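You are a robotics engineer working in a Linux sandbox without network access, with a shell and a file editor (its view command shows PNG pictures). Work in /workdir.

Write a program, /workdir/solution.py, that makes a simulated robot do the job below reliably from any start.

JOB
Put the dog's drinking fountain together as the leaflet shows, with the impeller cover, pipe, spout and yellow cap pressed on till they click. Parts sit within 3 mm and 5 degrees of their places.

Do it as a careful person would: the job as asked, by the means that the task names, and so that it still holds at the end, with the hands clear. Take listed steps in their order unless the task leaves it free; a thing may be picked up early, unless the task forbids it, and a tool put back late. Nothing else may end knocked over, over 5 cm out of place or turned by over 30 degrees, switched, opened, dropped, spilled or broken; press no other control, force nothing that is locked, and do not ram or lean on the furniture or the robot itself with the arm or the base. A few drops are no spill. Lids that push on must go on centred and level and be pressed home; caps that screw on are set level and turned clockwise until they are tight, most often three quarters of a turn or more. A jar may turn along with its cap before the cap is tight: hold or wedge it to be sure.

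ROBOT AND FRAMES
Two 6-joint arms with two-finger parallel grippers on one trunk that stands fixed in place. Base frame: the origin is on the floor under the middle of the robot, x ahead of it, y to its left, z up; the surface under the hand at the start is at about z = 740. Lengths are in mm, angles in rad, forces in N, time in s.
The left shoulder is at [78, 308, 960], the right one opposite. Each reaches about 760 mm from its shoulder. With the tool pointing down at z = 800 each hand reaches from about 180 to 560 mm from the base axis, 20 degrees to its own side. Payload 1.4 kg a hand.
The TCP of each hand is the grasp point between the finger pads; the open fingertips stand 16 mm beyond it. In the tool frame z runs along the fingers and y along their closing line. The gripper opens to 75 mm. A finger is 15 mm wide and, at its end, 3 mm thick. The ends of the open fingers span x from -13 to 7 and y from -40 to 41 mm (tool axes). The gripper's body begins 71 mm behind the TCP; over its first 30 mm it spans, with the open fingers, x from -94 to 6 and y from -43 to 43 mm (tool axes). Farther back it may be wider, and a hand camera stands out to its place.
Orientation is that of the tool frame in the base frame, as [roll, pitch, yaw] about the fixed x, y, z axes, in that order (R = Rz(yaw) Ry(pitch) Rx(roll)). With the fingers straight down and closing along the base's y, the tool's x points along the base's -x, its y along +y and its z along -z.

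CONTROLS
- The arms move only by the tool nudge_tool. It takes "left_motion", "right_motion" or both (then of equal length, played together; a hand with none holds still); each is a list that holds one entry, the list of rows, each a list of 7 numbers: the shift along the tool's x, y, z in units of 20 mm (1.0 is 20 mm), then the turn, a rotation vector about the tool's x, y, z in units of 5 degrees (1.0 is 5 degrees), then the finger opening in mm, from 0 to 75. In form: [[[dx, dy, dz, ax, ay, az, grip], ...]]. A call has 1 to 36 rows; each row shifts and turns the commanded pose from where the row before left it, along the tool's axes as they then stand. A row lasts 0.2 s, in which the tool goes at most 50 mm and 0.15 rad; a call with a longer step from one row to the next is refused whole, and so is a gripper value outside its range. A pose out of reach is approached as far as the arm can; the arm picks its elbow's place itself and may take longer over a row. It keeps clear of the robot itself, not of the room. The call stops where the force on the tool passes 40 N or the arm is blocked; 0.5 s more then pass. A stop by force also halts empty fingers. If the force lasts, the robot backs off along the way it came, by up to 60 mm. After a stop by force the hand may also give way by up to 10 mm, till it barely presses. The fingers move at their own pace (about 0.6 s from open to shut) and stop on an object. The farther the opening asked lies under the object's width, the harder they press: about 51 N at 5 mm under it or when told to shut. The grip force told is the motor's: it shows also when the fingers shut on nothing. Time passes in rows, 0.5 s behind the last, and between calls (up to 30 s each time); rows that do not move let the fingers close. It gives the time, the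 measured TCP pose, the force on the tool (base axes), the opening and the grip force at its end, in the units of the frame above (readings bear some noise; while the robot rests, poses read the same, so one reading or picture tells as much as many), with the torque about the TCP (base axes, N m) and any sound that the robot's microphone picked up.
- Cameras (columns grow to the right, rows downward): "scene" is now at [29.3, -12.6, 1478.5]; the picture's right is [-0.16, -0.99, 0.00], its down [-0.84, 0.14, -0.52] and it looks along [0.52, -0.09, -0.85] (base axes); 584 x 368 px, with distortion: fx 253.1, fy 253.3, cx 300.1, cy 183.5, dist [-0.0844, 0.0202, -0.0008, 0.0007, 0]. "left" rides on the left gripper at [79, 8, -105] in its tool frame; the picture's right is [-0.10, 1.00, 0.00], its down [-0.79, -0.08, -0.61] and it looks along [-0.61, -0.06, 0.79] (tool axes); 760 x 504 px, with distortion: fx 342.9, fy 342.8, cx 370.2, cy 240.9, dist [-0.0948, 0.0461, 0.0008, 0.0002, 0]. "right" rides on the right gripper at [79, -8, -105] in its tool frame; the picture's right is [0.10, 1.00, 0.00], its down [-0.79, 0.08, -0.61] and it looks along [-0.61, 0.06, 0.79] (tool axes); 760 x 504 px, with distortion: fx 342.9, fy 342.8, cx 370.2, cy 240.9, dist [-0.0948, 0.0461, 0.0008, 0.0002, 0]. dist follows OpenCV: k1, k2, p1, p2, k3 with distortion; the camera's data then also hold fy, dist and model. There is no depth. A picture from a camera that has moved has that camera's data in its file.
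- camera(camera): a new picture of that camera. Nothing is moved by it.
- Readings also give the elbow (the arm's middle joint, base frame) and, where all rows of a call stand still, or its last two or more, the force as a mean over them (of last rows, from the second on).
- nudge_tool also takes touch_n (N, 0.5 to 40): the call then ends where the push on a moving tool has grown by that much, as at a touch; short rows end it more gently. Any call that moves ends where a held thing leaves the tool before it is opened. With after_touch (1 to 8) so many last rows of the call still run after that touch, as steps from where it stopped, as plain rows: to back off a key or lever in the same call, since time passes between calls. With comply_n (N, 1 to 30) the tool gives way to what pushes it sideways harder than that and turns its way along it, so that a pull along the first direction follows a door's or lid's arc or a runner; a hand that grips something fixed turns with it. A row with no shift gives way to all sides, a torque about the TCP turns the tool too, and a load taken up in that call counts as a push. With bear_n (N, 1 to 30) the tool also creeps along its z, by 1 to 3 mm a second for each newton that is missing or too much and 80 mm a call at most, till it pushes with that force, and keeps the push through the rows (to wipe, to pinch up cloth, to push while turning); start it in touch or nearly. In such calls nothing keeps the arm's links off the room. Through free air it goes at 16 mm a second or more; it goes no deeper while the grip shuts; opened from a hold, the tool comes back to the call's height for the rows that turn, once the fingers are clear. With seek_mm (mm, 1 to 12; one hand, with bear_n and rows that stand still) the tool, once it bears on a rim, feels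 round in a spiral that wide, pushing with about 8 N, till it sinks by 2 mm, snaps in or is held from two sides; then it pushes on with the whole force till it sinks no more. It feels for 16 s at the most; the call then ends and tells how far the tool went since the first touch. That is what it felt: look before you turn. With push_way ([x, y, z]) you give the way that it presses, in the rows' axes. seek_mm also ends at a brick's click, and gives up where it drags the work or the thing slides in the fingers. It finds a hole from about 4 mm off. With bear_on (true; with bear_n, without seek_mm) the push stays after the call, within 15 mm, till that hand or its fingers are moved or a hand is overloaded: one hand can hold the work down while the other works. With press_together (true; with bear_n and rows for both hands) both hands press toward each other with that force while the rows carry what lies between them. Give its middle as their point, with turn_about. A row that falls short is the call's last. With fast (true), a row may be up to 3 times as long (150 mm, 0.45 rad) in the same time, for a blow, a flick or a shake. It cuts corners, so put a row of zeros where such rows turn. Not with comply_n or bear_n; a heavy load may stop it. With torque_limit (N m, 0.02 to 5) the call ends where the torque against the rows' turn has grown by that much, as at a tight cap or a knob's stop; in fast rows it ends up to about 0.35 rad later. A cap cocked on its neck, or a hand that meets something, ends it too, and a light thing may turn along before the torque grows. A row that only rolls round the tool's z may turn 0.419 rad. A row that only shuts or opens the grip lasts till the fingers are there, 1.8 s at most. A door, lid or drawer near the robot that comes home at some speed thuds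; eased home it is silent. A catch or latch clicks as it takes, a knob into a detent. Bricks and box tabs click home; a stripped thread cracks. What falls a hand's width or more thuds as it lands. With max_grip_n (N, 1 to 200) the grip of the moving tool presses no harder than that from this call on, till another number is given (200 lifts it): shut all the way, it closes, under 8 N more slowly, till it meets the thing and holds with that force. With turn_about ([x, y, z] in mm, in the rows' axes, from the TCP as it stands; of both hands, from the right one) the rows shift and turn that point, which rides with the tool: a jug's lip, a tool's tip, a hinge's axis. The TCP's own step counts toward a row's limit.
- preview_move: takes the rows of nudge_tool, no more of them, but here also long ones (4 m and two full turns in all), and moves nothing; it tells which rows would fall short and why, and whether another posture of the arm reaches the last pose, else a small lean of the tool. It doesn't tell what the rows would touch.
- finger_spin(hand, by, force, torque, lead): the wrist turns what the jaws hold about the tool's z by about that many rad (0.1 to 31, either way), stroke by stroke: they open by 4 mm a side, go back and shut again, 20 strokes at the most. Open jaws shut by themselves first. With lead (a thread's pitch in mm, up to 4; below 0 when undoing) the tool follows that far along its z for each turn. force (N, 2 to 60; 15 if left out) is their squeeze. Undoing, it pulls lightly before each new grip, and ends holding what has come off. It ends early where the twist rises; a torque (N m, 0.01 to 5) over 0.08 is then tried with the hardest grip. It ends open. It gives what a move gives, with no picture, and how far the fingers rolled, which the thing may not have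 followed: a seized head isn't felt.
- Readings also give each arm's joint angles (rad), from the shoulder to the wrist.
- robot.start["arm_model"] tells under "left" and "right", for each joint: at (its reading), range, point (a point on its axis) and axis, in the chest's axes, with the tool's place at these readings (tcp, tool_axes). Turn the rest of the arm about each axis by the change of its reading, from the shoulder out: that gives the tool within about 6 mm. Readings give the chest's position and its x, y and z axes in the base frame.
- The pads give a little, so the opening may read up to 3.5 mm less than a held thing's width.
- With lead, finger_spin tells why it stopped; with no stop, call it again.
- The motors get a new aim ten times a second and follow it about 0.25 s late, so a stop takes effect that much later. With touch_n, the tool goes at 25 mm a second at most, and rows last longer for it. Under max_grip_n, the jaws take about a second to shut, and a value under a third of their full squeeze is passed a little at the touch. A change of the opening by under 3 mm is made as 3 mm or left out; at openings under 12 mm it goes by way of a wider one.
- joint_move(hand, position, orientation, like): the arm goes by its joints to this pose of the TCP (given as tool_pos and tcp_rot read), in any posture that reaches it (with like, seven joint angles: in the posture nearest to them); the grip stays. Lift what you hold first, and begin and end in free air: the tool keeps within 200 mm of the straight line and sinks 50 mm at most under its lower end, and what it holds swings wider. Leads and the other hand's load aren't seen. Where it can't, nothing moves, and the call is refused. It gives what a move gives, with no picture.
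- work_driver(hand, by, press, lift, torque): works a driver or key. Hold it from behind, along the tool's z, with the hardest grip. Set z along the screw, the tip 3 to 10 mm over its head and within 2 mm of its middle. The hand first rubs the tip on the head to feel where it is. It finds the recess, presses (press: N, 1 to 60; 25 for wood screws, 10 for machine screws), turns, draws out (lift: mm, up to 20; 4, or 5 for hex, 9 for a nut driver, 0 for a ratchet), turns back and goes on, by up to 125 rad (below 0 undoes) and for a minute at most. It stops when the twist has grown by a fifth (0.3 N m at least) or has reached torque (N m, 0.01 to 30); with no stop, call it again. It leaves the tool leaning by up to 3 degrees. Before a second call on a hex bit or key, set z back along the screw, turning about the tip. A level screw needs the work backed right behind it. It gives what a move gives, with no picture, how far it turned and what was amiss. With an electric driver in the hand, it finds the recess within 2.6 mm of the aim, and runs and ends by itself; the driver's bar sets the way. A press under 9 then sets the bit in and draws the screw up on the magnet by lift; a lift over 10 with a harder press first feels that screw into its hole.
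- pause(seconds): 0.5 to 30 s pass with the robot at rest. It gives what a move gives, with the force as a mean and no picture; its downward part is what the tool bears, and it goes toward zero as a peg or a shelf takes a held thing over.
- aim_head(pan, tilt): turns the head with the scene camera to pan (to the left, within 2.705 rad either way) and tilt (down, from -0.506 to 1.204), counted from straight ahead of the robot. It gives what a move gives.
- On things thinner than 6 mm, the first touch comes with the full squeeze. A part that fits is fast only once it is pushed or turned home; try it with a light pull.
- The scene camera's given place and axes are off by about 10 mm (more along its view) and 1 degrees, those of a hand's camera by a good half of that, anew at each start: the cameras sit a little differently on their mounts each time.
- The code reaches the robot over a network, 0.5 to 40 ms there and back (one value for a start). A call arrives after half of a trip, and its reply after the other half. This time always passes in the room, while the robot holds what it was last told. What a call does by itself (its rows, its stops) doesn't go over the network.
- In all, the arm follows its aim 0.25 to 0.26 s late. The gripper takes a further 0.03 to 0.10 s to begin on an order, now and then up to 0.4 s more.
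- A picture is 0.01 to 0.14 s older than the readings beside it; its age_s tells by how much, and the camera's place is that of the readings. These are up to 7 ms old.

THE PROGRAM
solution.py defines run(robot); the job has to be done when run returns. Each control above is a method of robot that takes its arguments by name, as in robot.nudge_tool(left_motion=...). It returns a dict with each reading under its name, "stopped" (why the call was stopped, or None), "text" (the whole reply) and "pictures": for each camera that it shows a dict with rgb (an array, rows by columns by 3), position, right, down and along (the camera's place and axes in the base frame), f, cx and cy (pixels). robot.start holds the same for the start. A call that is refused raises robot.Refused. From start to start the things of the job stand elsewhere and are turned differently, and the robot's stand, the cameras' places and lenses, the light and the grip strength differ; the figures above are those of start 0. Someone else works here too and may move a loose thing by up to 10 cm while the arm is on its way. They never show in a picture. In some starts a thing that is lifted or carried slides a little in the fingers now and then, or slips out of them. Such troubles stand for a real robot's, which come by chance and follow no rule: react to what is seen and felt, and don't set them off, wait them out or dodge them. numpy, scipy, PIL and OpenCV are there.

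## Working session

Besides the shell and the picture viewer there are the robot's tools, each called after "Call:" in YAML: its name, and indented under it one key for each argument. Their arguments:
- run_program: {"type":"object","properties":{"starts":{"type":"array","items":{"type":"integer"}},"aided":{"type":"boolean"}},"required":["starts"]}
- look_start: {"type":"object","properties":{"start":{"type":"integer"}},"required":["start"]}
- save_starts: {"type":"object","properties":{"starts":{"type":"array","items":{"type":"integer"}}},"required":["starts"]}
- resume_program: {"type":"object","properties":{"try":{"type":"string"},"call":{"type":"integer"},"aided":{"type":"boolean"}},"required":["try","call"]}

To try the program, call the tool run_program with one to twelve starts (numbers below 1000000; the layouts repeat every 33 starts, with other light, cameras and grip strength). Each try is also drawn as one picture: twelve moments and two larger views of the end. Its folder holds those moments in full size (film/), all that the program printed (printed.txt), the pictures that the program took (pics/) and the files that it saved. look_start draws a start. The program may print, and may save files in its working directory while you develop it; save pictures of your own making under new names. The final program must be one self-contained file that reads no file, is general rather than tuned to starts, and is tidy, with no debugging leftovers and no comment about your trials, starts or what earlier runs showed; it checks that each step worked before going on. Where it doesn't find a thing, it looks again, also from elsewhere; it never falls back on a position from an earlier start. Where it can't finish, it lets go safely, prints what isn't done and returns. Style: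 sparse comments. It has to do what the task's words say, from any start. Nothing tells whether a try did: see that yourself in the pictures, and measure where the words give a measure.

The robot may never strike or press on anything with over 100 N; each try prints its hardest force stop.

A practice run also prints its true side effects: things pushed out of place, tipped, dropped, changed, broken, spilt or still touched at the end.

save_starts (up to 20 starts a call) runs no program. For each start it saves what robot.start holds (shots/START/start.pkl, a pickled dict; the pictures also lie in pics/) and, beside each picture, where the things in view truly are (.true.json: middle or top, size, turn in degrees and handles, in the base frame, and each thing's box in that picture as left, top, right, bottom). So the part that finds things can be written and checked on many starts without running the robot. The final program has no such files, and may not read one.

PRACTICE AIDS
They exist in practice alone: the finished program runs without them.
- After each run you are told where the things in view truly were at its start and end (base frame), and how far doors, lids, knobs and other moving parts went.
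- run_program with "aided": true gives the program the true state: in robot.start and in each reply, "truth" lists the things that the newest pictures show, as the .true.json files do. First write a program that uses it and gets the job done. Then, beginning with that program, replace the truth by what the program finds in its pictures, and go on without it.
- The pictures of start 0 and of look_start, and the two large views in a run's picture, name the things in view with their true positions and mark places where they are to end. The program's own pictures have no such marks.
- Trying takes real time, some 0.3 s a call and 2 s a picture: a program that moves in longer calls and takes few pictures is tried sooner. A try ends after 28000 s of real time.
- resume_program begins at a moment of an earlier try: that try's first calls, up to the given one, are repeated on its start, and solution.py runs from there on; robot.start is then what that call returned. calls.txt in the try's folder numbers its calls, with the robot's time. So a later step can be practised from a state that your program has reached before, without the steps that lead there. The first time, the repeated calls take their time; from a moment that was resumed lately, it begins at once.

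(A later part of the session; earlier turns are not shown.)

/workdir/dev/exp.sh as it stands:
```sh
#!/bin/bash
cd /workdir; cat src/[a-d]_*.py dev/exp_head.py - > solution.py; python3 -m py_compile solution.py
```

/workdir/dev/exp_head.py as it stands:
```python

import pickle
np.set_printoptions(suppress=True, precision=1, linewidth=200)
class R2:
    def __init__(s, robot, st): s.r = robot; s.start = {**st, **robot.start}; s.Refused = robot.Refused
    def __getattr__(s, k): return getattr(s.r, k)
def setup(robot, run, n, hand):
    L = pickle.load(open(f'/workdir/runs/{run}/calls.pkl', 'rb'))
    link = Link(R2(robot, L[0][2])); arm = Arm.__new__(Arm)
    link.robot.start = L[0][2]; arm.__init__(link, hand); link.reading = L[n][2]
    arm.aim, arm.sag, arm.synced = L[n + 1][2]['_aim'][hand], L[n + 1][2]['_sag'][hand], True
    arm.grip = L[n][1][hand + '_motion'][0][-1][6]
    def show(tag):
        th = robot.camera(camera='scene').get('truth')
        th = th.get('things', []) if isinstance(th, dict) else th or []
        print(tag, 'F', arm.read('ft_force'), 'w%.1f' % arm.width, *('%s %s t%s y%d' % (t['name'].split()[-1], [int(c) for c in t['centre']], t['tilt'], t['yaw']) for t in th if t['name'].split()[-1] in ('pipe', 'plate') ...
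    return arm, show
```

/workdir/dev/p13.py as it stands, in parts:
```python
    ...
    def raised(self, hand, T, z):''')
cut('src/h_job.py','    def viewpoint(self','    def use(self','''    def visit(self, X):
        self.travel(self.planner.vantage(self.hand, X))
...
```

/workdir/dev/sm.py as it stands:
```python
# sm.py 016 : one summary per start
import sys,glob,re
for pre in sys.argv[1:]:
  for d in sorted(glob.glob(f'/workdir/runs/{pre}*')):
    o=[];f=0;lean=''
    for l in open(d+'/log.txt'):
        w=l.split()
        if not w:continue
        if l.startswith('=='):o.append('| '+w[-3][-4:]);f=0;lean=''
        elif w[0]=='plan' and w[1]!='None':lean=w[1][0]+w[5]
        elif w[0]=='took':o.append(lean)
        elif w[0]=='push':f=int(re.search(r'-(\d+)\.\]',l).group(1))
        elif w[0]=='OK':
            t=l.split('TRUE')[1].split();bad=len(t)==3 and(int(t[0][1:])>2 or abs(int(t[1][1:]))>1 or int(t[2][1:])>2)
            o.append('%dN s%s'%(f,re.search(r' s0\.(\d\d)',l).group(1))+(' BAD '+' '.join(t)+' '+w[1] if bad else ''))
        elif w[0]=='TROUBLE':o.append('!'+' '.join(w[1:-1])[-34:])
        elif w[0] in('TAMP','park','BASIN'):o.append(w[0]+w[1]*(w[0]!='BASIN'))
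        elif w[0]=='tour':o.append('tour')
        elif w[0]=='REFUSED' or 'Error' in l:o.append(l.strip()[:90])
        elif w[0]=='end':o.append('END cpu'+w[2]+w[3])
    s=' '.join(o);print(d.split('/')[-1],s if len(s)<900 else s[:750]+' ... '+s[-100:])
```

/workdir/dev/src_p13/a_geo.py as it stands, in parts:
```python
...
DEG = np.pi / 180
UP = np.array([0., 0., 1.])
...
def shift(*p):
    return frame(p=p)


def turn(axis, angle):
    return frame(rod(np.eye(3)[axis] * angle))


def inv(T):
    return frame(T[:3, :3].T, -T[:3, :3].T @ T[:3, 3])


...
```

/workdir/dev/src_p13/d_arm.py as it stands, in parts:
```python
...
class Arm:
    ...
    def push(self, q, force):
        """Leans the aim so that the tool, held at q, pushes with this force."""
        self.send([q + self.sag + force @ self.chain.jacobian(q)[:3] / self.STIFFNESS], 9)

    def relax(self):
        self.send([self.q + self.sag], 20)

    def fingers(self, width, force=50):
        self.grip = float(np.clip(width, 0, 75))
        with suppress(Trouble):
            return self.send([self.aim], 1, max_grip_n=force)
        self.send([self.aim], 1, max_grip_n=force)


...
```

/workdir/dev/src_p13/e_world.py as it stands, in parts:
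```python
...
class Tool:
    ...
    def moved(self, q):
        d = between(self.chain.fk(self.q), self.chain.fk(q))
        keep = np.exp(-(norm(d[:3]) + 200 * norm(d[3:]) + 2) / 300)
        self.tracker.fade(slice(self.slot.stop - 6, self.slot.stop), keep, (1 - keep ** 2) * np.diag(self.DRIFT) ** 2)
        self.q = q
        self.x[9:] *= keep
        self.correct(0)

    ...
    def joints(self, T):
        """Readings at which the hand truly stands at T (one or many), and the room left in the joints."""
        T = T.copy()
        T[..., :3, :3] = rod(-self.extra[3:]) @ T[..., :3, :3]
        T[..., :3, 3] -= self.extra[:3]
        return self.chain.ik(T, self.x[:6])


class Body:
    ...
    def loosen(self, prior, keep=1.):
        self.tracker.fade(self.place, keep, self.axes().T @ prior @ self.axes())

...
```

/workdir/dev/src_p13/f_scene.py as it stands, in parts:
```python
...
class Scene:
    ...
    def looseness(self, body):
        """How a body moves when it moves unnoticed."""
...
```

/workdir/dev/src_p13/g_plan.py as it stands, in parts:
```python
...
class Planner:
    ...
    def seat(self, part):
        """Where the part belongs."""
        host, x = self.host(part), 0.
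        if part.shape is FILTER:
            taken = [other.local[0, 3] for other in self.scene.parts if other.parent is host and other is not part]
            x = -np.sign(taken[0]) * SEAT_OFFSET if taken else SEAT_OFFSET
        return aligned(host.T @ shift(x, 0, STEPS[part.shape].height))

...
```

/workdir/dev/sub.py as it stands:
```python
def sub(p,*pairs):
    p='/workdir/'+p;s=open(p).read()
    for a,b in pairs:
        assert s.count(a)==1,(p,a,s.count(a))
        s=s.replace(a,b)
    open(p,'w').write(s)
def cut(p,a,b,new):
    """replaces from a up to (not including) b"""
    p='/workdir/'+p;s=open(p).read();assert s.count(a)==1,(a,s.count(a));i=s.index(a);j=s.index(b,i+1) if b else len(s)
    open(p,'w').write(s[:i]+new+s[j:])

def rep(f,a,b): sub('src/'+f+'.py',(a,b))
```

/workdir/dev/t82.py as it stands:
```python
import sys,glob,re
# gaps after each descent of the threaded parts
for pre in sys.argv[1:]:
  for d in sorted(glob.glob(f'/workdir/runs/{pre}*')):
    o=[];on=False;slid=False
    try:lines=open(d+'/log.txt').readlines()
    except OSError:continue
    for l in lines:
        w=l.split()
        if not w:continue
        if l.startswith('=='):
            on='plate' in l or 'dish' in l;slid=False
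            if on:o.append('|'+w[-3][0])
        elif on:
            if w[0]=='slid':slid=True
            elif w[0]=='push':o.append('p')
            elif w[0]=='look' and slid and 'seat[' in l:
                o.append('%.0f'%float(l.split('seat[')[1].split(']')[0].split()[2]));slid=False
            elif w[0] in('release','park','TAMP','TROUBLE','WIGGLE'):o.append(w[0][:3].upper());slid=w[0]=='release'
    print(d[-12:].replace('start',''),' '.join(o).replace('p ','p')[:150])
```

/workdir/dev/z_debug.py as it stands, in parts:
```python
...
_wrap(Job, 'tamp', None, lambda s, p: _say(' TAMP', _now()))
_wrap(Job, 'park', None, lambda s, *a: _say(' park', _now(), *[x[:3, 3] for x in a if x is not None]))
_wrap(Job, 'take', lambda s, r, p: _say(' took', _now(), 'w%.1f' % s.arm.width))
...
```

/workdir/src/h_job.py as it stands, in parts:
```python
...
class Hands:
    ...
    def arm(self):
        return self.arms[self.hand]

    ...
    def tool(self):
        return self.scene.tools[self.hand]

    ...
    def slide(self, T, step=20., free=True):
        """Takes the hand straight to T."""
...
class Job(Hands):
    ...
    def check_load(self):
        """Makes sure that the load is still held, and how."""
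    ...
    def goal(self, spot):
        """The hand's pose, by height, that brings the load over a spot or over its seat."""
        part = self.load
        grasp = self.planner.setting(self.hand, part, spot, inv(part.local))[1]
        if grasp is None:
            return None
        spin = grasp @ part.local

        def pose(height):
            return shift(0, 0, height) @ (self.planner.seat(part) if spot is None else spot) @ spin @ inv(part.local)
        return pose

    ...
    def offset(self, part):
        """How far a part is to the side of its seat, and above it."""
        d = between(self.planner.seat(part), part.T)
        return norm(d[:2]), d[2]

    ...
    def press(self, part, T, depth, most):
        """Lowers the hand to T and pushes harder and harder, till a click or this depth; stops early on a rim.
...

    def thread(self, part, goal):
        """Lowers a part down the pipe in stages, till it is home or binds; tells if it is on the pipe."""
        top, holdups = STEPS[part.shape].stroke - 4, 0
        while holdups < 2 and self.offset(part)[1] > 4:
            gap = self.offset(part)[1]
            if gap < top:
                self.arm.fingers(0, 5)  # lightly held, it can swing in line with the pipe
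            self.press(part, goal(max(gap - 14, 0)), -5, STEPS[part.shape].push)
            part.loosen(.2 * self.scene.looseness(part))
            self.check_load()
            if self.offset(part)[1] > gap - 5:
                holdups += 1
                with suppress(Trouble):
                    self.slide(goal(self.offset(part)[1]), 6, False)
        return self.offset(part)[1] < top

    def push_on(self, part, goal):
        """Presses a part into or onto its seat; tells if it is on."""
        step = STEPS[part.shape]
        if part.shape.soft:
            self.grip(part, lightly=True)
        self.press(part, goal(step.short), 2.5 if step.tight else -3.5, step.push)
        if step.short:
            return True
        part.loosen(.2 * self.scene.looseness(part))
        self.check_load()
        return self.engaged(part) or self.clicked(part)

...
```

Call:
resume_program:
  try: "034_start304"
  call: 329
  aided: true

```text
start 304: the program ran to its end; ended at 365 s after 13 calls; force stops 0; side effects: fountain tray is still touched; picture: runs/043_start304/film.png
truly, at the start (base frame, mm): fountain basin middle [440.0, -65.0, 786.0], turned -91.0 degrees; pump motor middle [319.0, 142.0, 763.0], turned 0.0 degrees; pump impeller middle [353.0, 90.0, 763.0], turned 76.0 degrees; foam ring middle [370.0, -228.0, 760.0], turned -151.0 degrees; filter plate middle [502.0, 255.0, 761.0], turned -170.0 degrees; carbon filter middle [299.0, 328.0, 757.0], turned -143.0 degrees; carbon filter middle [336.0, 245.0, 758.0], turned -96.0 degrees; drinking dish middle [506.0, -421.0, 761.0], turned 94.0 degrees; impeller cover middle [410.0, 76.0, 764.0], turned -91.0 degrees; riser pipe middle [475.0, 74.0, 788.0], turned -91.0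 degrees; dome spout middle [521.0, -261.0, 761.0], turned -119.0 degrees; spout cap middle [280.0, -333.0, 757.0], turned 83.0 degrees; drying board middle [378.0, 187.0, 744.0], turned -91.0 degrees; drying board middle [389.0, -370.0, 744.0], turned -90.0 degrees; leaflet middle [679.0, -85.0, 873.0], turned -90.0 degrees
truly, at the end (base frame, mm): fountain basin middle [440.0, -65.0, 786.0], turned -91.0 degrees; pump motor middle [466.0, -25.0, 762.0], turned -32.0 degrees; foam ring middle [466.0, -25.0, 784.0], turned -163.0 degrees; filter plate middle [438.0, -64.0, 879.0], turned 147.0 degrees; carbon filter middle [299.0, 328.0, 757.0], turned -143.0 degrees; carbon filter middle [336.0, 245.0, 758.0], turned -96.0 degrees; drinking dish middle [506.0, -421.0, 761.0], turned 94.0 degrees; dome spout middle [521.0, -261.0, 761.0], turned -119.0 degrees; spout cap middle [280.0, -333.0, 757.0], turned 83.0 degrees; leaflet middle [679.0, -85.0, 873.0], turned -90.0 degrees; drying board middle [389.0, -370.0, 744.0], turned -90.0 degrees; drying board middle [378.0, 187.0, 744.0], turned -91.0 degrees
0 F [-0.9  0.7 -2.8] w28.9 plate [438, -66, 880] t1 y148 pipe [464, -25, 830] t0 y-118
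12 room0.37 F [ 0.2 -0.2  3. ] w28.9 plate [442, -66, 879] t2 y159 pipe [464, -25, 830] t1 y-117
-12 room0.39 F [ 0.4 -1.8  5.7] w28.9 plate [437, -63, 881] t1 y136 pipe [470, -28, 831] t4 y-118
12 room0.37 F [ 3.3 -3.1  4.2] w28.9 plate [443, -68, 879] t2 y159 pipe [465, -25, 830] t0 y-118
-12 room0.39 F [-1.5  0.6  5.9] w28.9 plate [437, -63, 881] t1 y137 pipe [470, -28, 831] t4 y-119
0 room0.39 F [ 0.  -1.3  4.4] w28.9 plate [438, -64, 879] t1 y147 pipe [466, -25, 830] t0 y-118
relax F [-1.6  1.4 -1.7] w28.9 plate [438, -64, 879] t1 y147 pipe [466, -25, 830] t0 y-118
```

```bash
cd /workdir && (echo "RUN, N = '034_start304', 228"; cat dev/wig.txt) | bash dev/exp.sh
```

```text
(no output)
```

Call:
resume_program:
  try: "034_start304"
  call: 228
  aided: true

```text
start 304: the program ran to its end; ended at 256 s after 5 calls; force stops 0; side effects: fountain tray is still touched; picture: runs/044_start304/film.png
truly, at the start (base frame, mm): fountain basin middle [440.0, -65.0, 786.0], turned -91.0 degrees; pump motor middle [319.0, 142.0, 763.0], turned 0.0 degrees; pump impeller middle [353.0, 90.0, 763.0], turned 76.0 degrees; foam ring middle [370.0, -228.0, 760.0], turned -151.0 degrees; filter plate middle [502.0, 255.0, 761.0], turned -170.0 degrees; carbon filter middle [299.0, 328.0, 757.0], turned -143.0 degrees; carbon filter middle [336.0, 245.0, 758.0], turned -96.0 degrees; drinking dish middle [506.0, -421.0, 761.0], turned 94.0 degrees; impeller cover middle [410.0, 76.0, 764.0], turned -91.0 degrees; riser pipe middle [475.0, 74.0, 788.0], turned -91.0 degrees; dome spout middle [521.0, -261.0, 761.0], turned -119.0 degrees; spout cap middle [280.0, -333.0, 757.0], turned 83.0 degrees; drying board middle [378.0, 187.0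, 744.0], turned -91.0 degrees; drying board middle [389.0, -370.0, 744.0], turned -90.0 degrees; leaflet middle [679.0, -85.0, 873.0], turned -90.0 degrees
truly, at the end (base frame, mm): fountain basin middle [440.0, -65.0, 786.0], turned -91.0 degrees; foam ring middle [438.0, -64.0, 785.0], turned -170.0 degrees; filter plate middle [437.0, -60.0, 853.0], turned 161.0 degrees; drinking dish middle [506.0, -421.0, 761.0], turned 94.0 degrees; dome spout middle [521.0, -261.0, 761.0], turned -119.0 degrees; spout cap middle [280.0, -333.0, 757.0], turned 83.0 degrees; leaflet middle [679.0, -85.0, 873.0], turned -90.0 degrees; drying board middle [378.0, 187.0, 744.0], turned -91.0 degrees; drying board middle [389.0, -370.0, 744.0], turned -90.0 degrees
0 F [-1.5  1.8 -2.2] w29.3 plate [440, -65, 878] t1 y150 pipe [439, -64, 830] t1 y-125
12 room0.24 F [ 3.4 -4.2  0. ] w29.3 plate [436, -59, 855] t2 y162 pipe [437, -60, 831] t4 y-119
relax F [-4.   3.2 -2.4] w29.3 plate [437, -60, 853] t2 y161 pipe [437, -61, 831] t3 y-119
```

```bash
cd /workdir && cat > dev/p15.py <<'E'
from sub import *
rep('h_job','''        """The hand's pose, by height, that brings the load over a spot or over its seat."""''','''        """The hand's pose, by height and twist, that brings the load over a spot or over its seat."""''')
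rep('h_job','''        def pose(height):
            return shift(0, 0, height) @ (self.planner.seat(part) if spot is None else spot) @ spin @ inv(part.local)
''','''        def pose(height, twist=0.):
            place = self.planner.seat(part) if spot is None else spot
            return shift(0, 0, height) @ place @ turn(2, twist) @ spin @ inv(part.local)
''')
cut('src/h_job.py','    def thread(self','    def push_on(','''    def wiggle(self, goal, gap):
        """Twists a part that binds on the pipe to and fro under a light push, till it gives."""
        height = self.tool.T[2, 3]
        with suppress(Trouble):
            for twist in (12, -12, 12, -12, 0):
                q, room = self.tool.joints(goal(gap - 3, twist * DEG))
                if room > 0 and self.tool.T[2, 3] > height - 8:
                    self.arm.push(q, -6 * UP)
                    self.tool.moved(self.arm.q)
            self.arm.relax()
        self.tool.moved(self.arm.q)

    def thread(self, part, goal):
        """Lowers a part down the pipe in stages, till it is home or binds; tells if it is on the pipe."""
        top, holdups, stuck = STEPS[part.shape].stroke - 4, 0, False
        while holdups < 2 and self.offset(part)[1] > 4:
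            gap = self.offset(part)[1]
            if gap < top:
                self.arm.fingers(0, 5)  # lightly held, it can swing in line with the pipe
            if stuck and gap >= top:
                self.wiggle(goal, gap)
            else:
                self.press(part, goal(max(gap - 14, 0)), -5, STEPS[part.shape].push)
            part.loosen(.2 * self.scene.looseness(part))
            self.check_load()
            stuck = self.offset(part)[1] > gap - 5
            if stuck:
                holdups += 1
                with suppress(Trouble):
                    self.slide(goal(self.offset(part)[1]), 6, False)
        return self.offset(part)[1] < top

''')
E
cd dev && python3 p15.py && cd .. && sed -i "s/^_wrap(Job, 'park'/_wrap(Job, 'wiggle', None, lambda s, *a: _say(' WIGGLE', _now()))\n_wrap(Job, 'park'/" dev/z_debug.py && sed -i "s/in('TAMP','park','BASIN')/in('TAMP','park','BASIN','WIGGLE')/" dev/sm.py && bash dev/build.sh && awk 'length>120' src/*.py
```

```text
2094 solution.py
```

Call:
run_program:
  starts: [304,229,212,311,312,313,314,315,316,317,318,319]
  aided: true

```text
start 304: the program ran to its end; ended at 438 s after 430 calls; force stops 0; side effects: none; picture: runs/045_start304/film.png
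truly, at the start (base frame, mm): fountain basin middle [440.0, -65.0, 786.0], turned -91.0 degrees; pump motor middle [319.0, 142.0, 763.0], turned 0.0 degrees; pump impeller middle [353.0, 90.0, 763.0], turned 76.0 degrees; foam ring middle [370.0, -228.0, 760.0], turned -151.0 degrees; filter plate middle [502.0, 255.0, 761.0], turned -170.0 degrees; carbon filter middle [299.0, 328.0, 757.0], turned -143.0 degrees; carbon filter middle [336.0, 245.0, 758.0], turned -96.0 degrees; drinking dish middle [506.0, -421.0, 761.0], turned 94.0 degrees; impeller cover middle [410.0, 76.0, 764.0], turned -91.0 degrees; riser pipe middle [475.0, 74.0, 788.0], turned -91.0 degrees; dome spout middle [521.0, -261.0, 761.0], turned -119.0 degrees; spout cap middle [280.0, -333.0, 757.0], turned 83.0 degrees; drying board middle [378.0, 187.0, 744.0], turned -91.0 degrees; drying board middle [389.0, -370.0, 744.0], turned -90.0 degrees; leaflet middle [679.0, -85.0, 873.0], turned -90.0 degrees
truly, at the end (base frame, mm): fountain basin middle [440.0, -66.0, 786.0], turned -91.0 degrees; filter plate middle [440.0, -66.0, 818.0], turned 151.0 degrees; carbon filter middle [395.0, -41.0, 819.0], turned 97.0 degrees; carbon filter middle [484.0, -91.0, 819.0], turned -84.0 degrees; drinking dish middle [440.0, -66.0, 839.0], turned 150.0 degrees; riser pipe middle [440.0, -67.0, 830.0], turned -106.0 degrees; dome spout middle [440.0, -67.0, 870.0], turned -104.0 degrees; spout cap middle [440.0, -67.0, 884.0], turned 144.0 degrees; drying board middle [389.0, -370.0, 744.0], turned -90.0 degrees; drying board middle [378.0, 187.0, 744.0], turned -91.0 degrees

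start 229: the program ran to its end; ended at 389 s after 364 calls; force stops 0; side effects: none; picture: runs/045_start229/film.png
truly, at the start (base frame, mm): fountain basin middle [468.0, -38.0, 786.0], turned 92.0 degrees; pump motor middle [465.0, 202.0, 763.0], turned -169.0 degrees; pump impeller middle [418.0, 186.0, 763.0], turned -78.0 degrees; foam ring middle [421.0, -222.0, 761.0], turned -175.0 degrees; filter plate middle [487.0, 353.0, 761.0], turned -163.0 degrees; carbon filter middle [330.0, 323.0, 758.0], turned 30.0 degrees; carbon filter middle [339.0, 225.0, 758.0], turned -96.0 degrees; drinking dish middle [491.0, -443.0, 760.0], turned 73.0 degrees; impeller cover middle [505.0, 130.0, 760.0], turned -172.0 degrees; riser pipe middle [555.0, 173.0, 788.0], turned -84.0 degrees; dome spout middle [301.0, -214.0, 761.0], turned -177.0 degrees; spout cap middle [331.0, -306.0, 757.0], turned 163.0 degrees; drying board middle [434.0, -329.0, 744.0], turned -90.0 degrees; drying board middle [444.0, 272.0, 744.0], turned -84.0 degrees; leaflet middle [716.0, 6.0, 873.0], turned -96.0 degrees
truly, at the end (base frame, mm): fountain basin middle [468.0, -37.0, 786.0], turned 92.0 degrees; filter plate middle [468.0, -37.0, 818.0], turned 148.0 degrees; carbon filter middle [424.0, -10.0, 819.0], turned -37.0 degrees; carbon filter middle [513.0, -65.0, 819.0], turned -108.0 degrees; drinking dish middle [467.0, -37.0, 839.0], turned 140.0 degrees; riser pipe middle [468.0, -37.0, 830.0], turned -100.0 degrees; dome spout middle [468.0, -37.0, 870.0], turned 116.0 degrees; spout cap middle [468.0, -37.0, 884.0], turned -176.0 degrees; drying board middle [434.0, -329.0, 744.0], turned -90.0 degrees; drying board middle [444.0, 272.0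, 744.0], turned -84.0 degrees

start 212: the program ran to its end; ended at 539 s after 553 calls; force stops 0; side effects: none; picture: runs/045_start212/film.png
truly, at the start (base frame, mm): fountain basin middle [556.0, -76.0, 786.0], turned -91.0 degrees; pump motor middle [350.0, 127.0, 760.0], turned -116.0 degrees; pump impeller middle [447.0, 74.0, 763.0], turned 89.0 degrees; foam ring middle [361.0, -346.0, 761.0], turned 22.0 degrees; filter plate middle [550.0, 339.0, 761.0], turned 35.0 degrees; carbon filter middle [550.0, 170.0, 758.0], turned 109.0 degrees; carbon filter middle [356.0, 226.0, 756.0], turned 49.0 degrees; drinking dish middle [532.0, -462.0, 762.0], turned -142.0 degrees; impeller cover middle [520.0, 98.0, 764.0], turned -90.0 degrees; riser pipe middle [585.0, 97.0, 788.0], turned -90.0 degrees; dome spout middle [515.0, -233.0, 761.0], turned 112.0 degrees; spout cap middle [409.0, -314.0, 757.0], turned 6.0 degrees; drying board middle [486.0, 208.0, 744.0], turned -90.0 degrees; drying board middle [501.0, -390.0, 744.0], turned -70.0 degrees
truly, at the end (base frame, mm): fountain basin middle [556.0, -75.0, 786.0], turned -91.0 degrees; filter plate middle [556.0, -76.0, 818.0], turned -7.0 degrees; carbon filter middle [608.0, -82.0, 819.0], turned 43.0 degrees; drinking dish middle [556.0, -75.0, 839.0], turned -98.0 degrees; dome spout middle [555.0, -76.0, 870.0], turned 76.0 degrees; spout cap middle [555.0, -76.0, 884.0], turned 28.0 degrees; drying board middle [501.0, -390.0, 744.0], turned -70.0 degrees; drying board middle [486.0, 208.0, 744.0], turned -90.0 degrees

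start 311: the program ran to its end; ended at 421 s after 413 calls; force stops 0; side effects: none; picture: runs/045_start311/film.png
truly, at the start (base frame, mm): fountain basin middle [556.0, -75.0, 786.0], turned -91.0 degrees; pump motor middle [350.0, 127.0, 760.0], turned -116.0 degrees; pump impeller middle [447.0, 74.0, 763.0], turned 89.0 degrees; foam ring middle [362.0, -345.0, 761.0], turned 22.0 degrees; filter plate middle [550.0, 340.0, 761.0], turned 35.0 degrees; carbon filter middle [550.0, 171.0, 758.0], turned 109.0 degrees; carbon filter middle [355.0, 226.0, 756.0], turned 49.0 degrees; drinking dish middle [533.0, -462.0, 762.0], turned -142.0 degrees; impeller cover middle [520.0, 98.0, 764.0], turned -90.0 degrees; riser pipe middle [585.0, 97.0, 788.0], turned -90.0 degrees; dome spout middle [515.0, -233.0, 761.0], turned 112.0 degrees; spout cap middle [410.0, -313.0, 757.0], turned 6.0 degrees; drying board middle [501.0, -390.0, 744.0], turned -70.0 degrees; drying board middle [486.0, 208.0, 744.0], turned -90.0 degrees
truly, at the end (base frame, mm): fountain basin middle [556.0, -75.0, 786.0], turned -91.0 degrees; filter plate middle [557.0, -76.0, 818.0], turned -4.0 degrees; carbon filter middle [609.0, -79.0, 819.0], turned 57.0 degrees; drinking dish middle [557.0, -75.0, 839.0], turned -93.0 degrees; riser pipe middle [557.0, -75.0, 830.0], turned -106.0 degrees; dome spout middle [557.0, -75.0, 870.0], turned 60.0 degrees; spout cap middle [557.0, -75.0, 884.0], turned 22.0 degrees; drying board middle [501.0, -390.0, 744.0], turned -70.0 degrees; drying board middle [486.0, 208.0, 744.0], turned -90.0 degrees

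start 312: the program ran to its end; ended at 515 s after 527 calls; force stops 0; side effects: none; picture: runs/045_start312/film.png
truly, at the start (base frame, mm): fountain basin middle [513.0, -201.0, 786.0], turned -103.0 degrees; pump motor middle [416.0, -47.0, 760.0], turned -41.0 degrees; pump impeller middle [548.0, 18.0, 763.0], turned 116.0 degrees; foam ring middle [402.0, -394.0, 758.0], turned -70.0 degrees; filter plate middle [623.0, 211.0, 761.0], turned -162.0 degrees; carbon filter middle [413.0, 244.0, 755.0], turned -33.0 degrees; carbon filter middle [416.0, 116.0, 758.0], turned -36.0 degrees; drinking dish middle [614.0, -566.0, 761.0], turned 147.0 degrees; impeller cover middle [465.0, 21.0, 764.0], turned -88.0 degrees; riser pipe middle [639.0, -10.0, 788.0], turned -90.0 degrees; dome spout middle [676.0, -359.0, 760.0], turned 91.0 degrees; spout cap middle [441.0, -488.0, 757.0], turned 70.0 degrees; drying board middle [539.0, -470.0, 744.0], turned -90.0 degrees
truly, at the end (base frame, mm): fountain basin middle [513.0, -201.0, 786.0], turned -103.0 degrees; filter plate middle [514.0, -201.0, 818.0], turned 153.0 degrees; carbon filter middle [468.0, -177.0, 819.0], turned -101.0 degrees; carbon filter middle [560.0, -225.0, 819.0], turned -77.0 degrees; drinking dish middle [514.0, -201.0, 839.0], turned 180.0 degrees; riser pipe middle [514.0, -200.0, 830.0], turned -88.0 degrees; dome spout middle [514.0, -200.0, 870.0], turned 114.0 degrees; spout cap middle [514.0, -200.0, 884.0], turned 108.0 degrees; drying board middle [539.0, -470.0, 744.0], turned -90.0 degrees

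start 313: the program ran to its end; ended at 400 s after 406 calls; force stops 0; side effects: none; picture: runs/045_start313/film.png
truly, at the start (base frame, mm): fountain basin middle [359.0, -27.0, 786.0], turned -174.0 degrees; pump motor middle [321.0, 130.0, 763.0], turned -79.0 degrees; pump impeller middle [321.0, 362.0, 763.0], turned 103.0 degrees; foam ring middle [259.0, -242.0, 761.0], turned -84.0 degrees; filter plate middle [477.0, 353.0, 761.0], turned -51.0 degrees; carbon filter middle [251.0, 305.0, 756.0], turned 38.0 degrees; carbon filter middle [306.0, 192.0, 758.0], turned -95.0 degrees; drinking dish middle [312.0, -420.0, 762.0], turned -132.0 degrees; impeller cover middle [332.0, 259.0, 764.0], turned 178.0 degrees; riser pipe middle [514.0, 161.0, 788.0], turned -79.0 degrees; dome spout middle [452.0, -211.0, 763.0], turned -27.0 degrees; spout cap middle [485.0, -370.0, 757.0], turned -38.0 degrees; drying board middle [395.0, 251.0, 744.0], turned -79.0 degrees; drying board middle [359.0, -332.0, 744.0], turned -84.0 degrees; leaflet middle [655.0, -9.0, 873.0], turned -90.0 degrees
truly, at the end (base frame, mm): fountain basin middle [359.0, -27.0, 786.0], turned -174.0 degrees; filter plate middle [360.0, -27.0, 818.0], turned -101.0 degrees; carbon filter middle [349.0, -79.0, 819.0], turned 44.0 degrees; carbon filter middle [370.0, 23.0, 819.0], turned -102.0 degrees; drinking dish middle [359.0, -27.0, 839.0], turned -68.0 degrees; riser pipe middle [360.0, -26.0, 830.0], turned -52.0 degrees; dome spout middle [360.0, -26.0, 870.0], turned 9.0 degrees; spout cap middle [360.0, -26.0, 884.0], turned 18.0 degrees; drying board middle [359.0, -332.0, 744.0], turned -84.0 degrees; drying board middle [395.0, 251.0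, 744.0], turned -79.0 degrees

start 314: the program ran to its end; ended at 390 s after 409 calls; force stops 0; side effects: none; picture: runs/045_start314/film.png
truly, at the start (base frame, mm): fountain basin middle [383.0, -41.0, 786.0], turned 176.0 degrees; pump motor middle [271.0, 144.0, 763.0], turned 146.0 degrees; pump impeller middle [351.0, 246.0, 763.0], turned -65.0 degrees; foam ring middle [339.0, -207.0, 761.0], turned 153.0 degrees; filter plate middle [426.0, 382.0, 761.0], turned -81.0 degrees; carbon filter middle [273.0, 347.0, 758.0], turned 15.0 degrees; carbon filter middle [351.0, 142.0, 758.0], turned -125.0 degrees; drinking dish middle [322.0, -402.0, 762.0], turned -31.0 degrees; impeller cover middle [434.0, 237.0, 764.0], turned 44.0 degrees; riser pipe middle [495.0, 146.0, 788.0], turned -81.0 degrees; dome spout middle [481.0, -205.0, 763.0], turned -165.0 degrees; spout cap middle [491.0, -280.0, 757.0], turned -124.0 degrees; drying board middle [380.0, 240.0, 744.0], turned -81.0 degrees; drying board middle [376.0, -321.0, 744.0], turned -87.0 degrees; leaflet middle [671.0, 24.0, 873.0], turned -90.0 degrees
truly, at the end (base frame, mm): fountain basin middle [358.0, -53.0, 786.0], turned 175.0 degrees; filter plate middle [359.0, -53.0, 818.0], turned -142.0 degrees; carbon filter middle [317.0, -84.0, 819.0], turned -121.0 degrees; carbon filter middle [400.0, -21.0, 819.0], turned -121.0 degrees; drinking dish middle [358.0, -53.0, 839.0], turned 33.0 degrees; riser pipe middle [358.0, -53.0, 830.0], turned -122.0 degrees; dome spout middle [358.0, -53.0, 870.0], turned -133.0 degrees; spout cap middle [358.0, -53.0, 884.0], turned -85.0 degrees; drying board middle [376.0, -321.0, 744.0], turned -87.0 degrees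; drying board middle [380.0, 240.0, 744.0], turned -81.0 degrees

start 315: the program ran to its end; ended at 456 s after 444 calls; force stops 0; side effects: none; picture: runs/045_start315/film.png
truly, at the start (base frame, mm): fountain basin middle [442.0, -99.0, 786.0], turned -11.0 degrees; pump motor middle [409.0, 140.0, 763.0], turned -89.0 degrees; pump impeller middle [543.0, 160.0, 763.0], turned 97.0 degrees; foam ring middle [451.0, -355.0, 761.0], turned -5.0 degrees; filter plate middle [583.0, 291.0, 761.0], turned -79.0 degrees; carbon filter middle [400.0, 335.0, 758.0], turned -89.0 degrees; carbon filter middle [402.0, 245.0, 758.0], turned -89.0 degrees; drinking dish middle [598.0, -432.0, 761.0], turned -179.0 degrees; impeller cover middle [527.0, 99.0, 760.0], turned 1.0 degrees; riser pipe middle [604.0, 140.0, 788.0], turned -89.0 degrees; dome spout middle [609.0, -252.0, 763.0], turned -122.0 degrees; spout cap middle [494.0, -260.0, 757.0], turned -90.0 degrees; drying board middle [502.0, 248.0, 744.0], turned -89.0 degrees; drying board middle [489.0, -370.0, 744.0], turned -90.0 degrees
truly, at the end (base frame, mm): fountain basin middle [442.0, -99.0, 786.0], turned -11.0 degrees; filter plate middle [443.0, -100.0, 818.0], turned -132.0 degrees; carbon filter middle [409.0, -139.0, 819.0], turned -125.0 degrees; carbon filter middle [477.0, -61.0, 819.0], turned -127.0 degrees; drinking dish middle [442.0, -100.0, 839.0], turned -129.0 degrees; riser pipe middle [443.0, -100.0, 830.0], turned -130.0 degrees; dome spout middle [443.0, -100.0, 870.0], turned -126.0 degrees; spout cap middle [443.0, -100.0, 884.0], turned -71.0 degrees; drying board middle [489.0, -370.0, 744.0], turned -90.0 degrees; drying board middle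 [502.0, 248.0, 744.0], turned -89.0 degrees

start 316: the program ran to its end; ended at 876 s after 530 calls; force stops 0; side effects: none; picture: runs/045_start316/film.png
truly, at the start (base frame, mm): fountain basin middle [451.0, -82.0, 786.0], turned 90.0 degrees; pump motor middle [275.0, 58.0, 760.0], turned -44.0 degrees; pump impeller middle [348.0, 256.0, 763.0], turned -57.0 degrees; foam ring middle [295.0, -302.0, 761.0], turned 166.0 degrees; filter plate middle [517.0, 269.0, 761.0], turned -127.0 degrees; carbon filter middle [305.0, 328.0, 758.0], turned -124.0 degrees; carbon filter middle [257.0, 188.0, 756.0], turned -33.0 degrees; drinking dish middle [375.0, -478.0, 762.0], turned -15.0 degrees; impeller cover middle [344.0, 190.0, 764.0], turned 114.0 degrees; riser pipe middle [487.0, 91.0, 788.0], turned -91.0 degrees; dome spout middle [496.0, -300.0, 763.0], turned -106.0 degrees; spout cap middle [455.0, -240.0, 751.0], turned -16.0 degrees; drying board middle [389.0, 203.0, 744.0], turned -91.0 degrees; drying board middle [376.0, -375.0, 744.0], turned -106.0 degrees; leaflet middle [694.0, -94.0, 873.0], turned -88.0 degrees
truly, at the end (base frame, mm): fountain basin middle [451.0, -82.0, 786.0], turned 90.0 degrees; filter plate middle [452.0, -82.0, 818.0], turned -162.0 degrees; carbon filter middle [402.0, -98.0, 819.0], turned -179.0 degrees; drinking dish middle [451.0, -83.0, 839.0], turned 76.0 degrees; dome spout middle [452.0, -82.0, 870.0], turned -114.0 degrees; spout cap middle [585.0, -277.0, 751.0], turned -16.0 degrees; drying board middle [376.0, -375.0, 744.0], turned -106.0 degrees; drying board middle [389.0, 203.0, 744.0], turned -91.0 degrees
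Stopped (yellow cap: there is no way to take it). Not put on: yellow cap

start 317: the program ran to its end; ended at 365 s after 362 calls; force stops 0; side effects: none; picture: runs/045_start317/film.png
truly, at the start (base frame, mm): fountain basin middle [396.0, 11.0, 786.0], turned 100.0 degrees; pump motor middle [340.0, 185.0, 763.0], turned -82.0 degrees; pump impeller middle [398.0, 222.0, 763.0], turned 72.0 degrees; foam ring middle [308.0, -155.0, 759.0], turned 7.0 degrees; filter plate middle [487.0, 356.0, 761.0], turned 7.0 degrees; carbon filter middle [320.0, 367.0, 758.0], turned -162.0 degrees; carbon filter middle [343.0, 439.0, 755.0], turned 113.0 degrees; drinking dish middle [408.0, -365.0, 762.0], turned 80.0 degrees; impeller cover middle [470.0, 198.0, 764.0], turned -82.0 degrees; riser pipe middle [534.0, 207.0, 788.0], turned -82.0 degrees; dome spout middle [537.0, -181.0, 763.0], turned -95.0 degrees; spout cap middle [419.0, -163.0, 757.0], turned -79.0 degrees; drying board middle [420.0, 302.0, 744.0], turned -82.0 degrees; drying board middle [433.0, -277.0, 744.0], turned -95.0 degrees
truly, at the end (base frame, mm): fountain basin middle [396.0, 11.0, 786.0], turned 100.0 degrees; drinking dish middle [397.0, 11.0, 839.0], turned 130.0 degrees; dome spout middle [397.0, 11.0, 870.0], turned -126.0 degrees; spout cap middle [397.0, 11.0, 884.0], turned -174.0 degrees; drying board middle [420.0, 302.0, 744.0], turned -82.0 degrees; drying board middle [433.0, -277.0, 744.0], turned -95.0 degrees

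start 318: the program ran to its end; ended at 441 s after 422 calls; force stops 0; side effects: none; picture: runs/045_start318/film.png
truly, at the start (base frame, mm): fountain basin middle [530.0, -78.0, 786.0], turned -93.0 degrees; pump motor middle [467.0, 170.0, 763.0], turned -2.0 degrees; pump impeller middle [452.0, 70.0, 763.0], turned 101.0 degrees; foam ring middle [394.0, -271.0, 761.0], turned -53.0 degrees; filter plate middle [587.0, 300.0, 761.0], turned -94.0 degrees; carbon filter middle [385.0, 344.0, 755.0], turned 51.0 degrees; carbon filter middle [385.0, 200.0, 758.0], turned -91.0 degrees; drinking dish middle [551.0, -501.0, 760.0], turned -122.0 degrees; impeller cover middle [527.0, 137.0, 764.0], turned 65.0 degrees; riser pipe middle [584.0, 88.0, 788.0], turned -91.0 degrees; dome spout middle [552.0, -265.0, 763.0], turned -143.0 degrees; spout cap middle [376.0, -445.0, 757.0], turned 35.0 degrees; drying board middle [475.0, -394.0, 744.0], turned -85.0 degrees; drying board middle [485.0, 199.0, 744.0], turned -91.0 degrees
truly, at the end (base frame, mm): fountain basin middle [531.0, -78.0, 786.0], turned -93.0 degrees; filter plate middle [531.0, -78.0, 818.0], turned -140.0 degrees; carbon filter middle [493.0, -112.0, 819.0], turned -49.0 degrees; carbon filter middle [571.0, -44.0, 819.0], turned -118.0 degrees; drinking dish middle [531.0, -78.0, 839.0], turned -74.0 degrees; riser pipe middle [531.0, -78.0, 830.0], turned -105.0 degrees; dome spout middle [531.0, -78.0, 870.0], turned -109.0 degrees; spout cap middle [531.0, -78.0, 884.0], turned 88.0 degrees; drying board middle [475.0, -394.0, 744.0], turned -85.0 degrees; drying board middle [485.0, 199.0, 744.0], turned -91.0 degrees

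start 319: the program ran to its end; ended at 366 s after 350 calls; force stops 0; side effects: none; picture: runs/045_start319/film.png
truly, at the start (base frame, mm): fountain basin middle [382.0, -36.0, 786.0], turned 54.0 degrees; pump motor middle [294.0, 145.0, 763.0], turned -90.0 degrees; pump impeller middle [299.0, 192.0, 763.0], turned 98.0 degrees; foam ring middle [297.0, -229.0, 761.0], turned -89.0 degrees; filter plate middle [467.0, 324.0, 761.0], turned -57.0 degrees; carbon filter middle [267.0, 378.0, 758.0], turned -66.0 degrees; carbon filter middle [299.0, 304.0, 758.0], turned 24.0 degrees; drinking dish middle [465.0, -439.0, 760.0], turned 85.0 degrees; impeller cover middle [446.0, 150.0, 764.0], turned 74.0 degrees; riser pipe middle [489.0, 140.0, 788.0], turned -90.0 degrees; dome spout middle [482.0, -222.0, 763.0], turned -89.0 degrees; spout cap middle [269.0, -330.0, 757.0], turned 23.0 degrees; drying board middle [389.0, 250.0, 744.0], turned -90.0 degrees; drying board middle [388.0, -328.0, 744.0], turned -89.0 degrees; leaflet middle [684.0, -52.0, 873.0], turned -93.0 degrees
truly, at the end (base frame, mm): fountain basin middle [382.0, -36.0, 786.0], turned 54.0 degrees; filter plate middle [383.0, -35.0, 818.0], turned -106.0 degrees; carbon filter middle [368.0, -86.0, 819.0], turned 180.0 degrees; carbon filter middle [397.0, 15.0, 819.0], turned -15.0 degrees; drinking dish middle [382.0, -36.0, 839.0], turned 164.0 degrees; riser pipe middle [383.0, -36.0, 830.0], turned -147.0 degrees; dome spout middle [383.0, -36.0, 870.0], turned 31.0 degrees; spout cap middle [383.0, -36.0, 884.0], turned 117.0 degrees; drying board middle [388.0, -328.0, 744.0], turned -89.0 degrees; drying board middle [389.0, 250.0, 744.0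], turned -90.0 degrees
```

```bash
cd /workdir && python3 dev/sm.py 045 | cut -c1-700; python3 dev/t82.py 045; awk '/== yellow/{f=1} f' runs/045_start316/log.txt | sed 's/  */ /g;s/ | .*//' | cut -c1-130 | head -70
```

```text
045_start212 tour | otor r28 17N s54 | ller r28 12N s63 | over l35 12N s62 | ring r28 l49 TAMP#166 r49 TAMP#205 12N s84 | pipe l42 park#304 r28 7N s75 | late l42 0N s78 | lter l14 park#394 r35 12N s52 | lter r28 12N s63 | dish r35 0N s62 | pout r35 7N s69 | cap r35 12N s64 END cpu86#553
045_start229 tour | otor l14 17N s37 | ller l21 12N s64 | over l35 17N s54 | ring r14 0N s86 | pipe l21 7N s71 | late l28 7N s66 | lter l35 12N s47 | lter l7 12N s62 | dish r14 0N s49 | pout r10 17N s86 | cap r14 17N s74 END cpu68#364
045_start304 tour | otor r14 17N s33 | ller r7 TAMP#78 TAMP#91 12N s73 | over r14 17N s49 | ring r28 r21 7N s76 | pipe r21 7N s71 | late l21 0N s75 | lter l28 12N s64 | lter l7 12N s69 | dish r7 0N s52 | pout r35 TAMP#387 17N s66 | cap r0 17N s62 END cpu68#430
045_start311 tour | otor r28 17N s35 | ller r28 12N s54 | over l35 TAMP#109 17N s60 | ring r28 7N s68 | pipe l42 ! pose is now the measured one #182 12N s70 | late l42 7N s75 | lter l14 park#239 r35 12N s63 | lter r28 12N s69 | dish r35 0N s62 | pout r35 17N s68 | cap r35 TAMP#398 17N s69 END cpu67#413
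045_start312 tour | otor r14 17N s41 | ller r35 TAMP#76 TAMP#89 12N s64 | over r14 17N s61 | ring r7 r42 park#169 r0 7N s85 | pipe r49 17N s70 | late l28 park#296 r21 7N s72 | lter r21 12N s66 | lter l42 12N s66 | dish r42 7N s66 | pout r49 17N s66 | cap r14 17N s68 END cpu76#527
045_start313 tour | otor r14 17N s33 | ller l7 12N s67 | over l7 17N s70 | ring r0 0N s75 | pipe l0 TAMP#160 22N s79 | late l0 0N s75 | lter r21 12N s57 | lter l30 park#271 r7 12N s63 | dish r0 0N s61 | pout r0 17N s64 | cap r0 12N s62 END cpu61#406
045_start314 tour | otor r14 TAMP#54 r7 BASIN BASIN 17N s39 | ller l7 12N s71 | over l7 17N s64 | ring r0 0N s85 | pipe l7 17N s77 | late l14 0N s76 | lter l7 12N s76 | lter l7 12N s70 | dish r0 0N s53 | pout r0 17N s70 | cap r0 17N s62 END cpu64#409
045_start315 tour | otor !it has moved #31 l21 17N s42 | ller l21 12N s67 | over l21 TAMP#124 17N s67 | ring r0 7N s85 | pipe l28 17N s72 | late l28 7N s76 | lter l21 12N s78 | lter l28 12N s62 | dish r28 7N s50 | pout r21 17N s76 | cap r0 TAMP#428 22N s77 END cpu70#444
045_start316 tour | otor r14 17N s52 | ller l21 12N s70 | over !it has moved #85 r7 17N s70 | ring r0 0N s88 | pipe l28 17N s78 | late l28 0N s82 | lter l0 park#242 r14 12N s74 | lter l30 park#293 r7 12N s74 | dish r0 0N s63 | pout r0 17N s75 | cap r90 ! pose is now the measured one #404 !there is no way to take it #417 !there is no way to take it #423 !there is no way to take it #431 !there is no way to take it #437 !there is no way to take it #445 !there is no way to take it #451 !there is no way to take it #461 !there is no way to take it #467 !there is no way to take it #473 !there is no way to take it #483 !there is no way to take it #489 !there is no way to take it #495 !there is no wa
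045_start317 tour | otor l14 17N s47 | ller l7 12N s77 | over l7 17N s75 | ring r7 7N s87 | pipe l0 17N s82 | late l0 0N s85 | lter l14 12N s70 | lter l7 12N s73 | dish r7 0N s70 | pout r7 17N s72 | cap r0 TAMP#346 17N s79 END cpu61#362
045_start318 tour | otor l0 park#30 r14 17N s41 | ller r21 12N s57 | over l35 TAMP#125 17N s75 | ring r14 0N s87 | pipe l35 17N s65 | late l42 0N s69 | lter r35 12N s67 | lter l35 12N s63 | dish r21 0N s68 | pout r21 TAMP#368 17N s72 | cap r21 TAMP#407 17N s75 END cpu68#422
045_start319 tour | otor r14 !d pose is now the measured one #32 l14 17N s32 | ller l7 12N s78 | over l7 17N s62 | ring r0 0N s87 | pipe l0 17N s71 | late l14 0N s67 | lter l7 12N s64 | lter l14 12N s65 | dish r0 0N s65 | pout r0 17N s68 | cap r0 17N s70 END cpu62#350
045_212 |p48 33 23 7 1 REL 0 |d 27 12 1 REL 0
045_229 |pp59 p26 7 1 REL 0 |d 32 20 6 3 REL 0
045_304 |p52 37 24 12 2 REL 1 |d 31 14 1 REL -0
045_311 |p52 37 22 p13 0 REL 0 |d 30 12 2 REL 1
045_312 |pPAR REL 91 52 39 25 13 p12 p10 REL 0 |d 30 p30 p5 1 REL 1
045_313 |p48 34 23 9 1 REL 1 |d 32 19 7 3 REL -2
045_314 |p51 38 24 12 1 REL 0 |d 29 16 2 REL -0
045_315 |p55 49 40 31 p7 9 7 4 REL 0 |d 30 p23 15 4 REL -0
045_316 |p52 37 21 5 0 REL 1 |d 28 14 -0 REL -2
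045_317 |p46 33 21 7 3 REL 1 |d 27 13 1 REL 0
045_318 |p51 35 23 7 1 REL 0 |d 30 13 3 REL 0
045_319 |p49 35 19 2 REL 1 |d 29 15 1 REL -2
== yellow cap #389 t397
 plan right cost 3.1 lean 90 [ 424. -268. 759.9]
 look #391 t408 w33.7 cap [ 456.3 -239.6 747.4] t90.1 s0.72 true[-1.3 -0.4 3.6] t90
 settle cap [ 455.9 -240.2 746.7] t87.0 s0.65 true[-0.9 0.2 4.3] t90
 plan right cost 3.2 lean 56 [249.8 -24.9 744.5]
 look #393 t418 w33.7 cap [ 456.2 -240.5 745.6] t87.0 s0.68 true[-1.2 0.5 5.4] t90
 settle cap [ 456.3 -240.6 746. ] t90.7 s0.74 true[-1.3 0.6 5. ] t90
 plan right cost 4.2 lean 90 [ 424. -268. 759.9]
 look #395 t427 w33.7 cap [ 456.1 -240.5 746. ] t90.4 s0.76 true[-1.1 0.5 5. ] t90
 settle cap [ 456.1 -240.5 746. ] t90.4 s0.76 true[-1.1 0.5 5. ] t90
 plan right cost 4.2 lean 90 [ 424. -268. 759.9]
 look #398 t441 w33.7 cap [ 455.2 -240.1 750.2] t90.0 s0.77 true[-0.2 0.1 0.8] t90
 look #400 t442 w33.7 cap [ 455. -239.9 751.3] t89.7 s0.63 true[-0. -0.1 -0.3] t90
 look #402 t443 w33.7 cap [ 455. -239.9 751.2] t89.7 s0.58 true[ 0. -0.1 -0.2] t90
 took #403 t444 w20.4
 #404 {'stopped': 'stopped in row 3 (right hand): the held thing left the tool; the commanded pose is now the measured one'}
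 TROUBLE stopped in row 3 (right hand): the held thing left the tool; the commanded pose is now the measured one #404 t445
 look #411 t454 w34.0 cap [ 457.8 -238.8 748. ] t0.0 s0.58 MISS2 true[127.2 -38.2 3. ] t90
 find cap [ 586.7 -276.4 749.1] t84.7 s0.77 true[-1.7 -0.6 1.9] t90
 settle cap [ 586.7 -276.7 748.9] t85.2 s0.81 true[-1.7 -0.3 2.1] t90
 plan None cost inf None seat
 look #413 t464 w34.0 cap [ 587.1 -277. 748.5] t85.4 s0.54 true[-2.1 -0. 2.5] t90
 settle cap [ 586.6 -279. 748.5] t80.0 s0.48 true[-1.6 2. 2.5] t90
 plan None cost inf None seat
 look #415 t472 w34.0 cap [ 586.2 -279.1 748.9] t79.4 s0.47 true[-1.2 2.1 2.1] t90
 settle cap [ 586.7 -277.1 748.6] t85.6 s0.58 true[-1.7 0.1 2.4] t90
 plan None cost inf None seat
 look #417 t480 w34.0 cap [ 586.9 -277. 748.5] t85.9 s0.57 true[-1.9 -0. 2.5] t90
 settle cap [ 586.9 -277. 748.5] t85.9 s0.57 true[-1.9 -0. 2.5] t90
 plan None cost inf None seat
 TROUBLE there is no way to take it #417 t480
 look #421 t493 w34.0 cap [ 586.9 -277. 748.5] t86.2 s0.58 true[-1.9 0. 2.5] t90
 settle cap [ 586.9 -277. 748.5] t86.2 s0.58 true[-1.9 0. 2.5] t90
 plan None cost inf None seat
 look #423 t501 w34.0 cap [ 587. -277.1 748.4] t86.5 s0.59 true[-2. 0.1 2.6] t90
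 settle cap [ 587. -277.1 748.4] t86.5 s0.59 true[-2. 0.1 2.6] t90
 plan None cost inf None seat
 TROUBLE there is no way to take it #423 t501
 look #427 t513 w34.0 cap [ 587.1 -277.1 748.4] t86.5 s0.56 true[-2.1 0.1 2.6] t90
 settle cap [ 585.2 -279. 749.7] t79.1 s0.48 true[-0.2 2. 1.3] t90
 plan None cost inf None seat
 look #429 t522 w34.0 cap [ 585. -279.3 749.8] t79.6 s0.51 true[0. 2.3 1.2] t90
 settle cap [ 586.2 -278.4 748.9] t90.1 s0.60 true[-1.2 1.4 2.1] t90
 plan None cost inf None seat
 look #431 t530 w34.0 cap [ 587. -277.8 748.1] t87.4 s0.57 true[-2. 0.8 2.9] t90
 settle cap [ 587. -277.8 748.1] t87.4 s0.57 true[-2. 0.8 2.9] t90
 plan None cost inf None seat
 TROUBLE there is no way to take it #431 t530
 look #435 t543 w34.0 cap [ 587.1 -277.5 748. ] t86.8 s0.57 true[-2.1 0.5 3. ] t90
 settle cap [ 587.1 -277.5 748. ] t86.8 s0.57 true[-2.1 0.5 3. ] t90
 plan None cost inf None seat
 look #437 t551 w34.0 cap [ 587.4 -277.6 747.8] t86.5 s0.59 true[-2.4 0.6 3.2] t90
 settle cap [ 587.4 -277.6 747.8] t86.5 s0.59 true[-2.4 0.6 3.2] t90
 plan None cost inf None seat
 TROUBLE there is no way to take it #437 t551
 look #441 t564 w34.0 cap [ 587.5 -277.5 747.6] t86.6 s0.57 true[-2.5 0.5 3.4] t90
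 settle cap [ 587.5 -277.5 747.6] t86.6 s0.57 true[-2.5 0.5 3.4] t90
 plan None cost inf None seat
 look #443 t572 w34.0 cap [ 587.7 -277.5 747.5] t86.4 s0.53 true[-2.7 0.5 3.5] t90
 settle cap [ 587.8 -279. 747.4] t80.2 s0.48 true[-2.8 2. 3.6] t90
 plan None cost inf None seat
 look #445 t580 w34.0 cap [ 587.4 -279.4 747.4] t81.1 s0.49 true[-2.4 2.4 3.6] t90
 settle cap [ 587.4 -279.4 747.4] t81.1 s0.49 true[-2.4 2.4 3.6] t90
 plan None cost inf None seat
 TROUBLE there is no way to take it #445 t580
 look #449 t592 w34.0 cap [ 586.6 -279.3 748.2] t80.8 s0.49 true[-1.6 2.3 2.8] t90
 settle cap [ 586.8 -278.1 748.5] t93.2 s0.60 true[-1.8 1.1 2.5] t90
 plan None cost inf None seat
 look #451 t601 w34.0 cap [ 587.4 -277.4 748. ] t88.5 s0.57 true[-2.4 0.4 3. ] t90
 settle cap [ 587.4 -277.4 748. ] t88.5 s0.57 true[-2.4 0.4 3. ] t90
```

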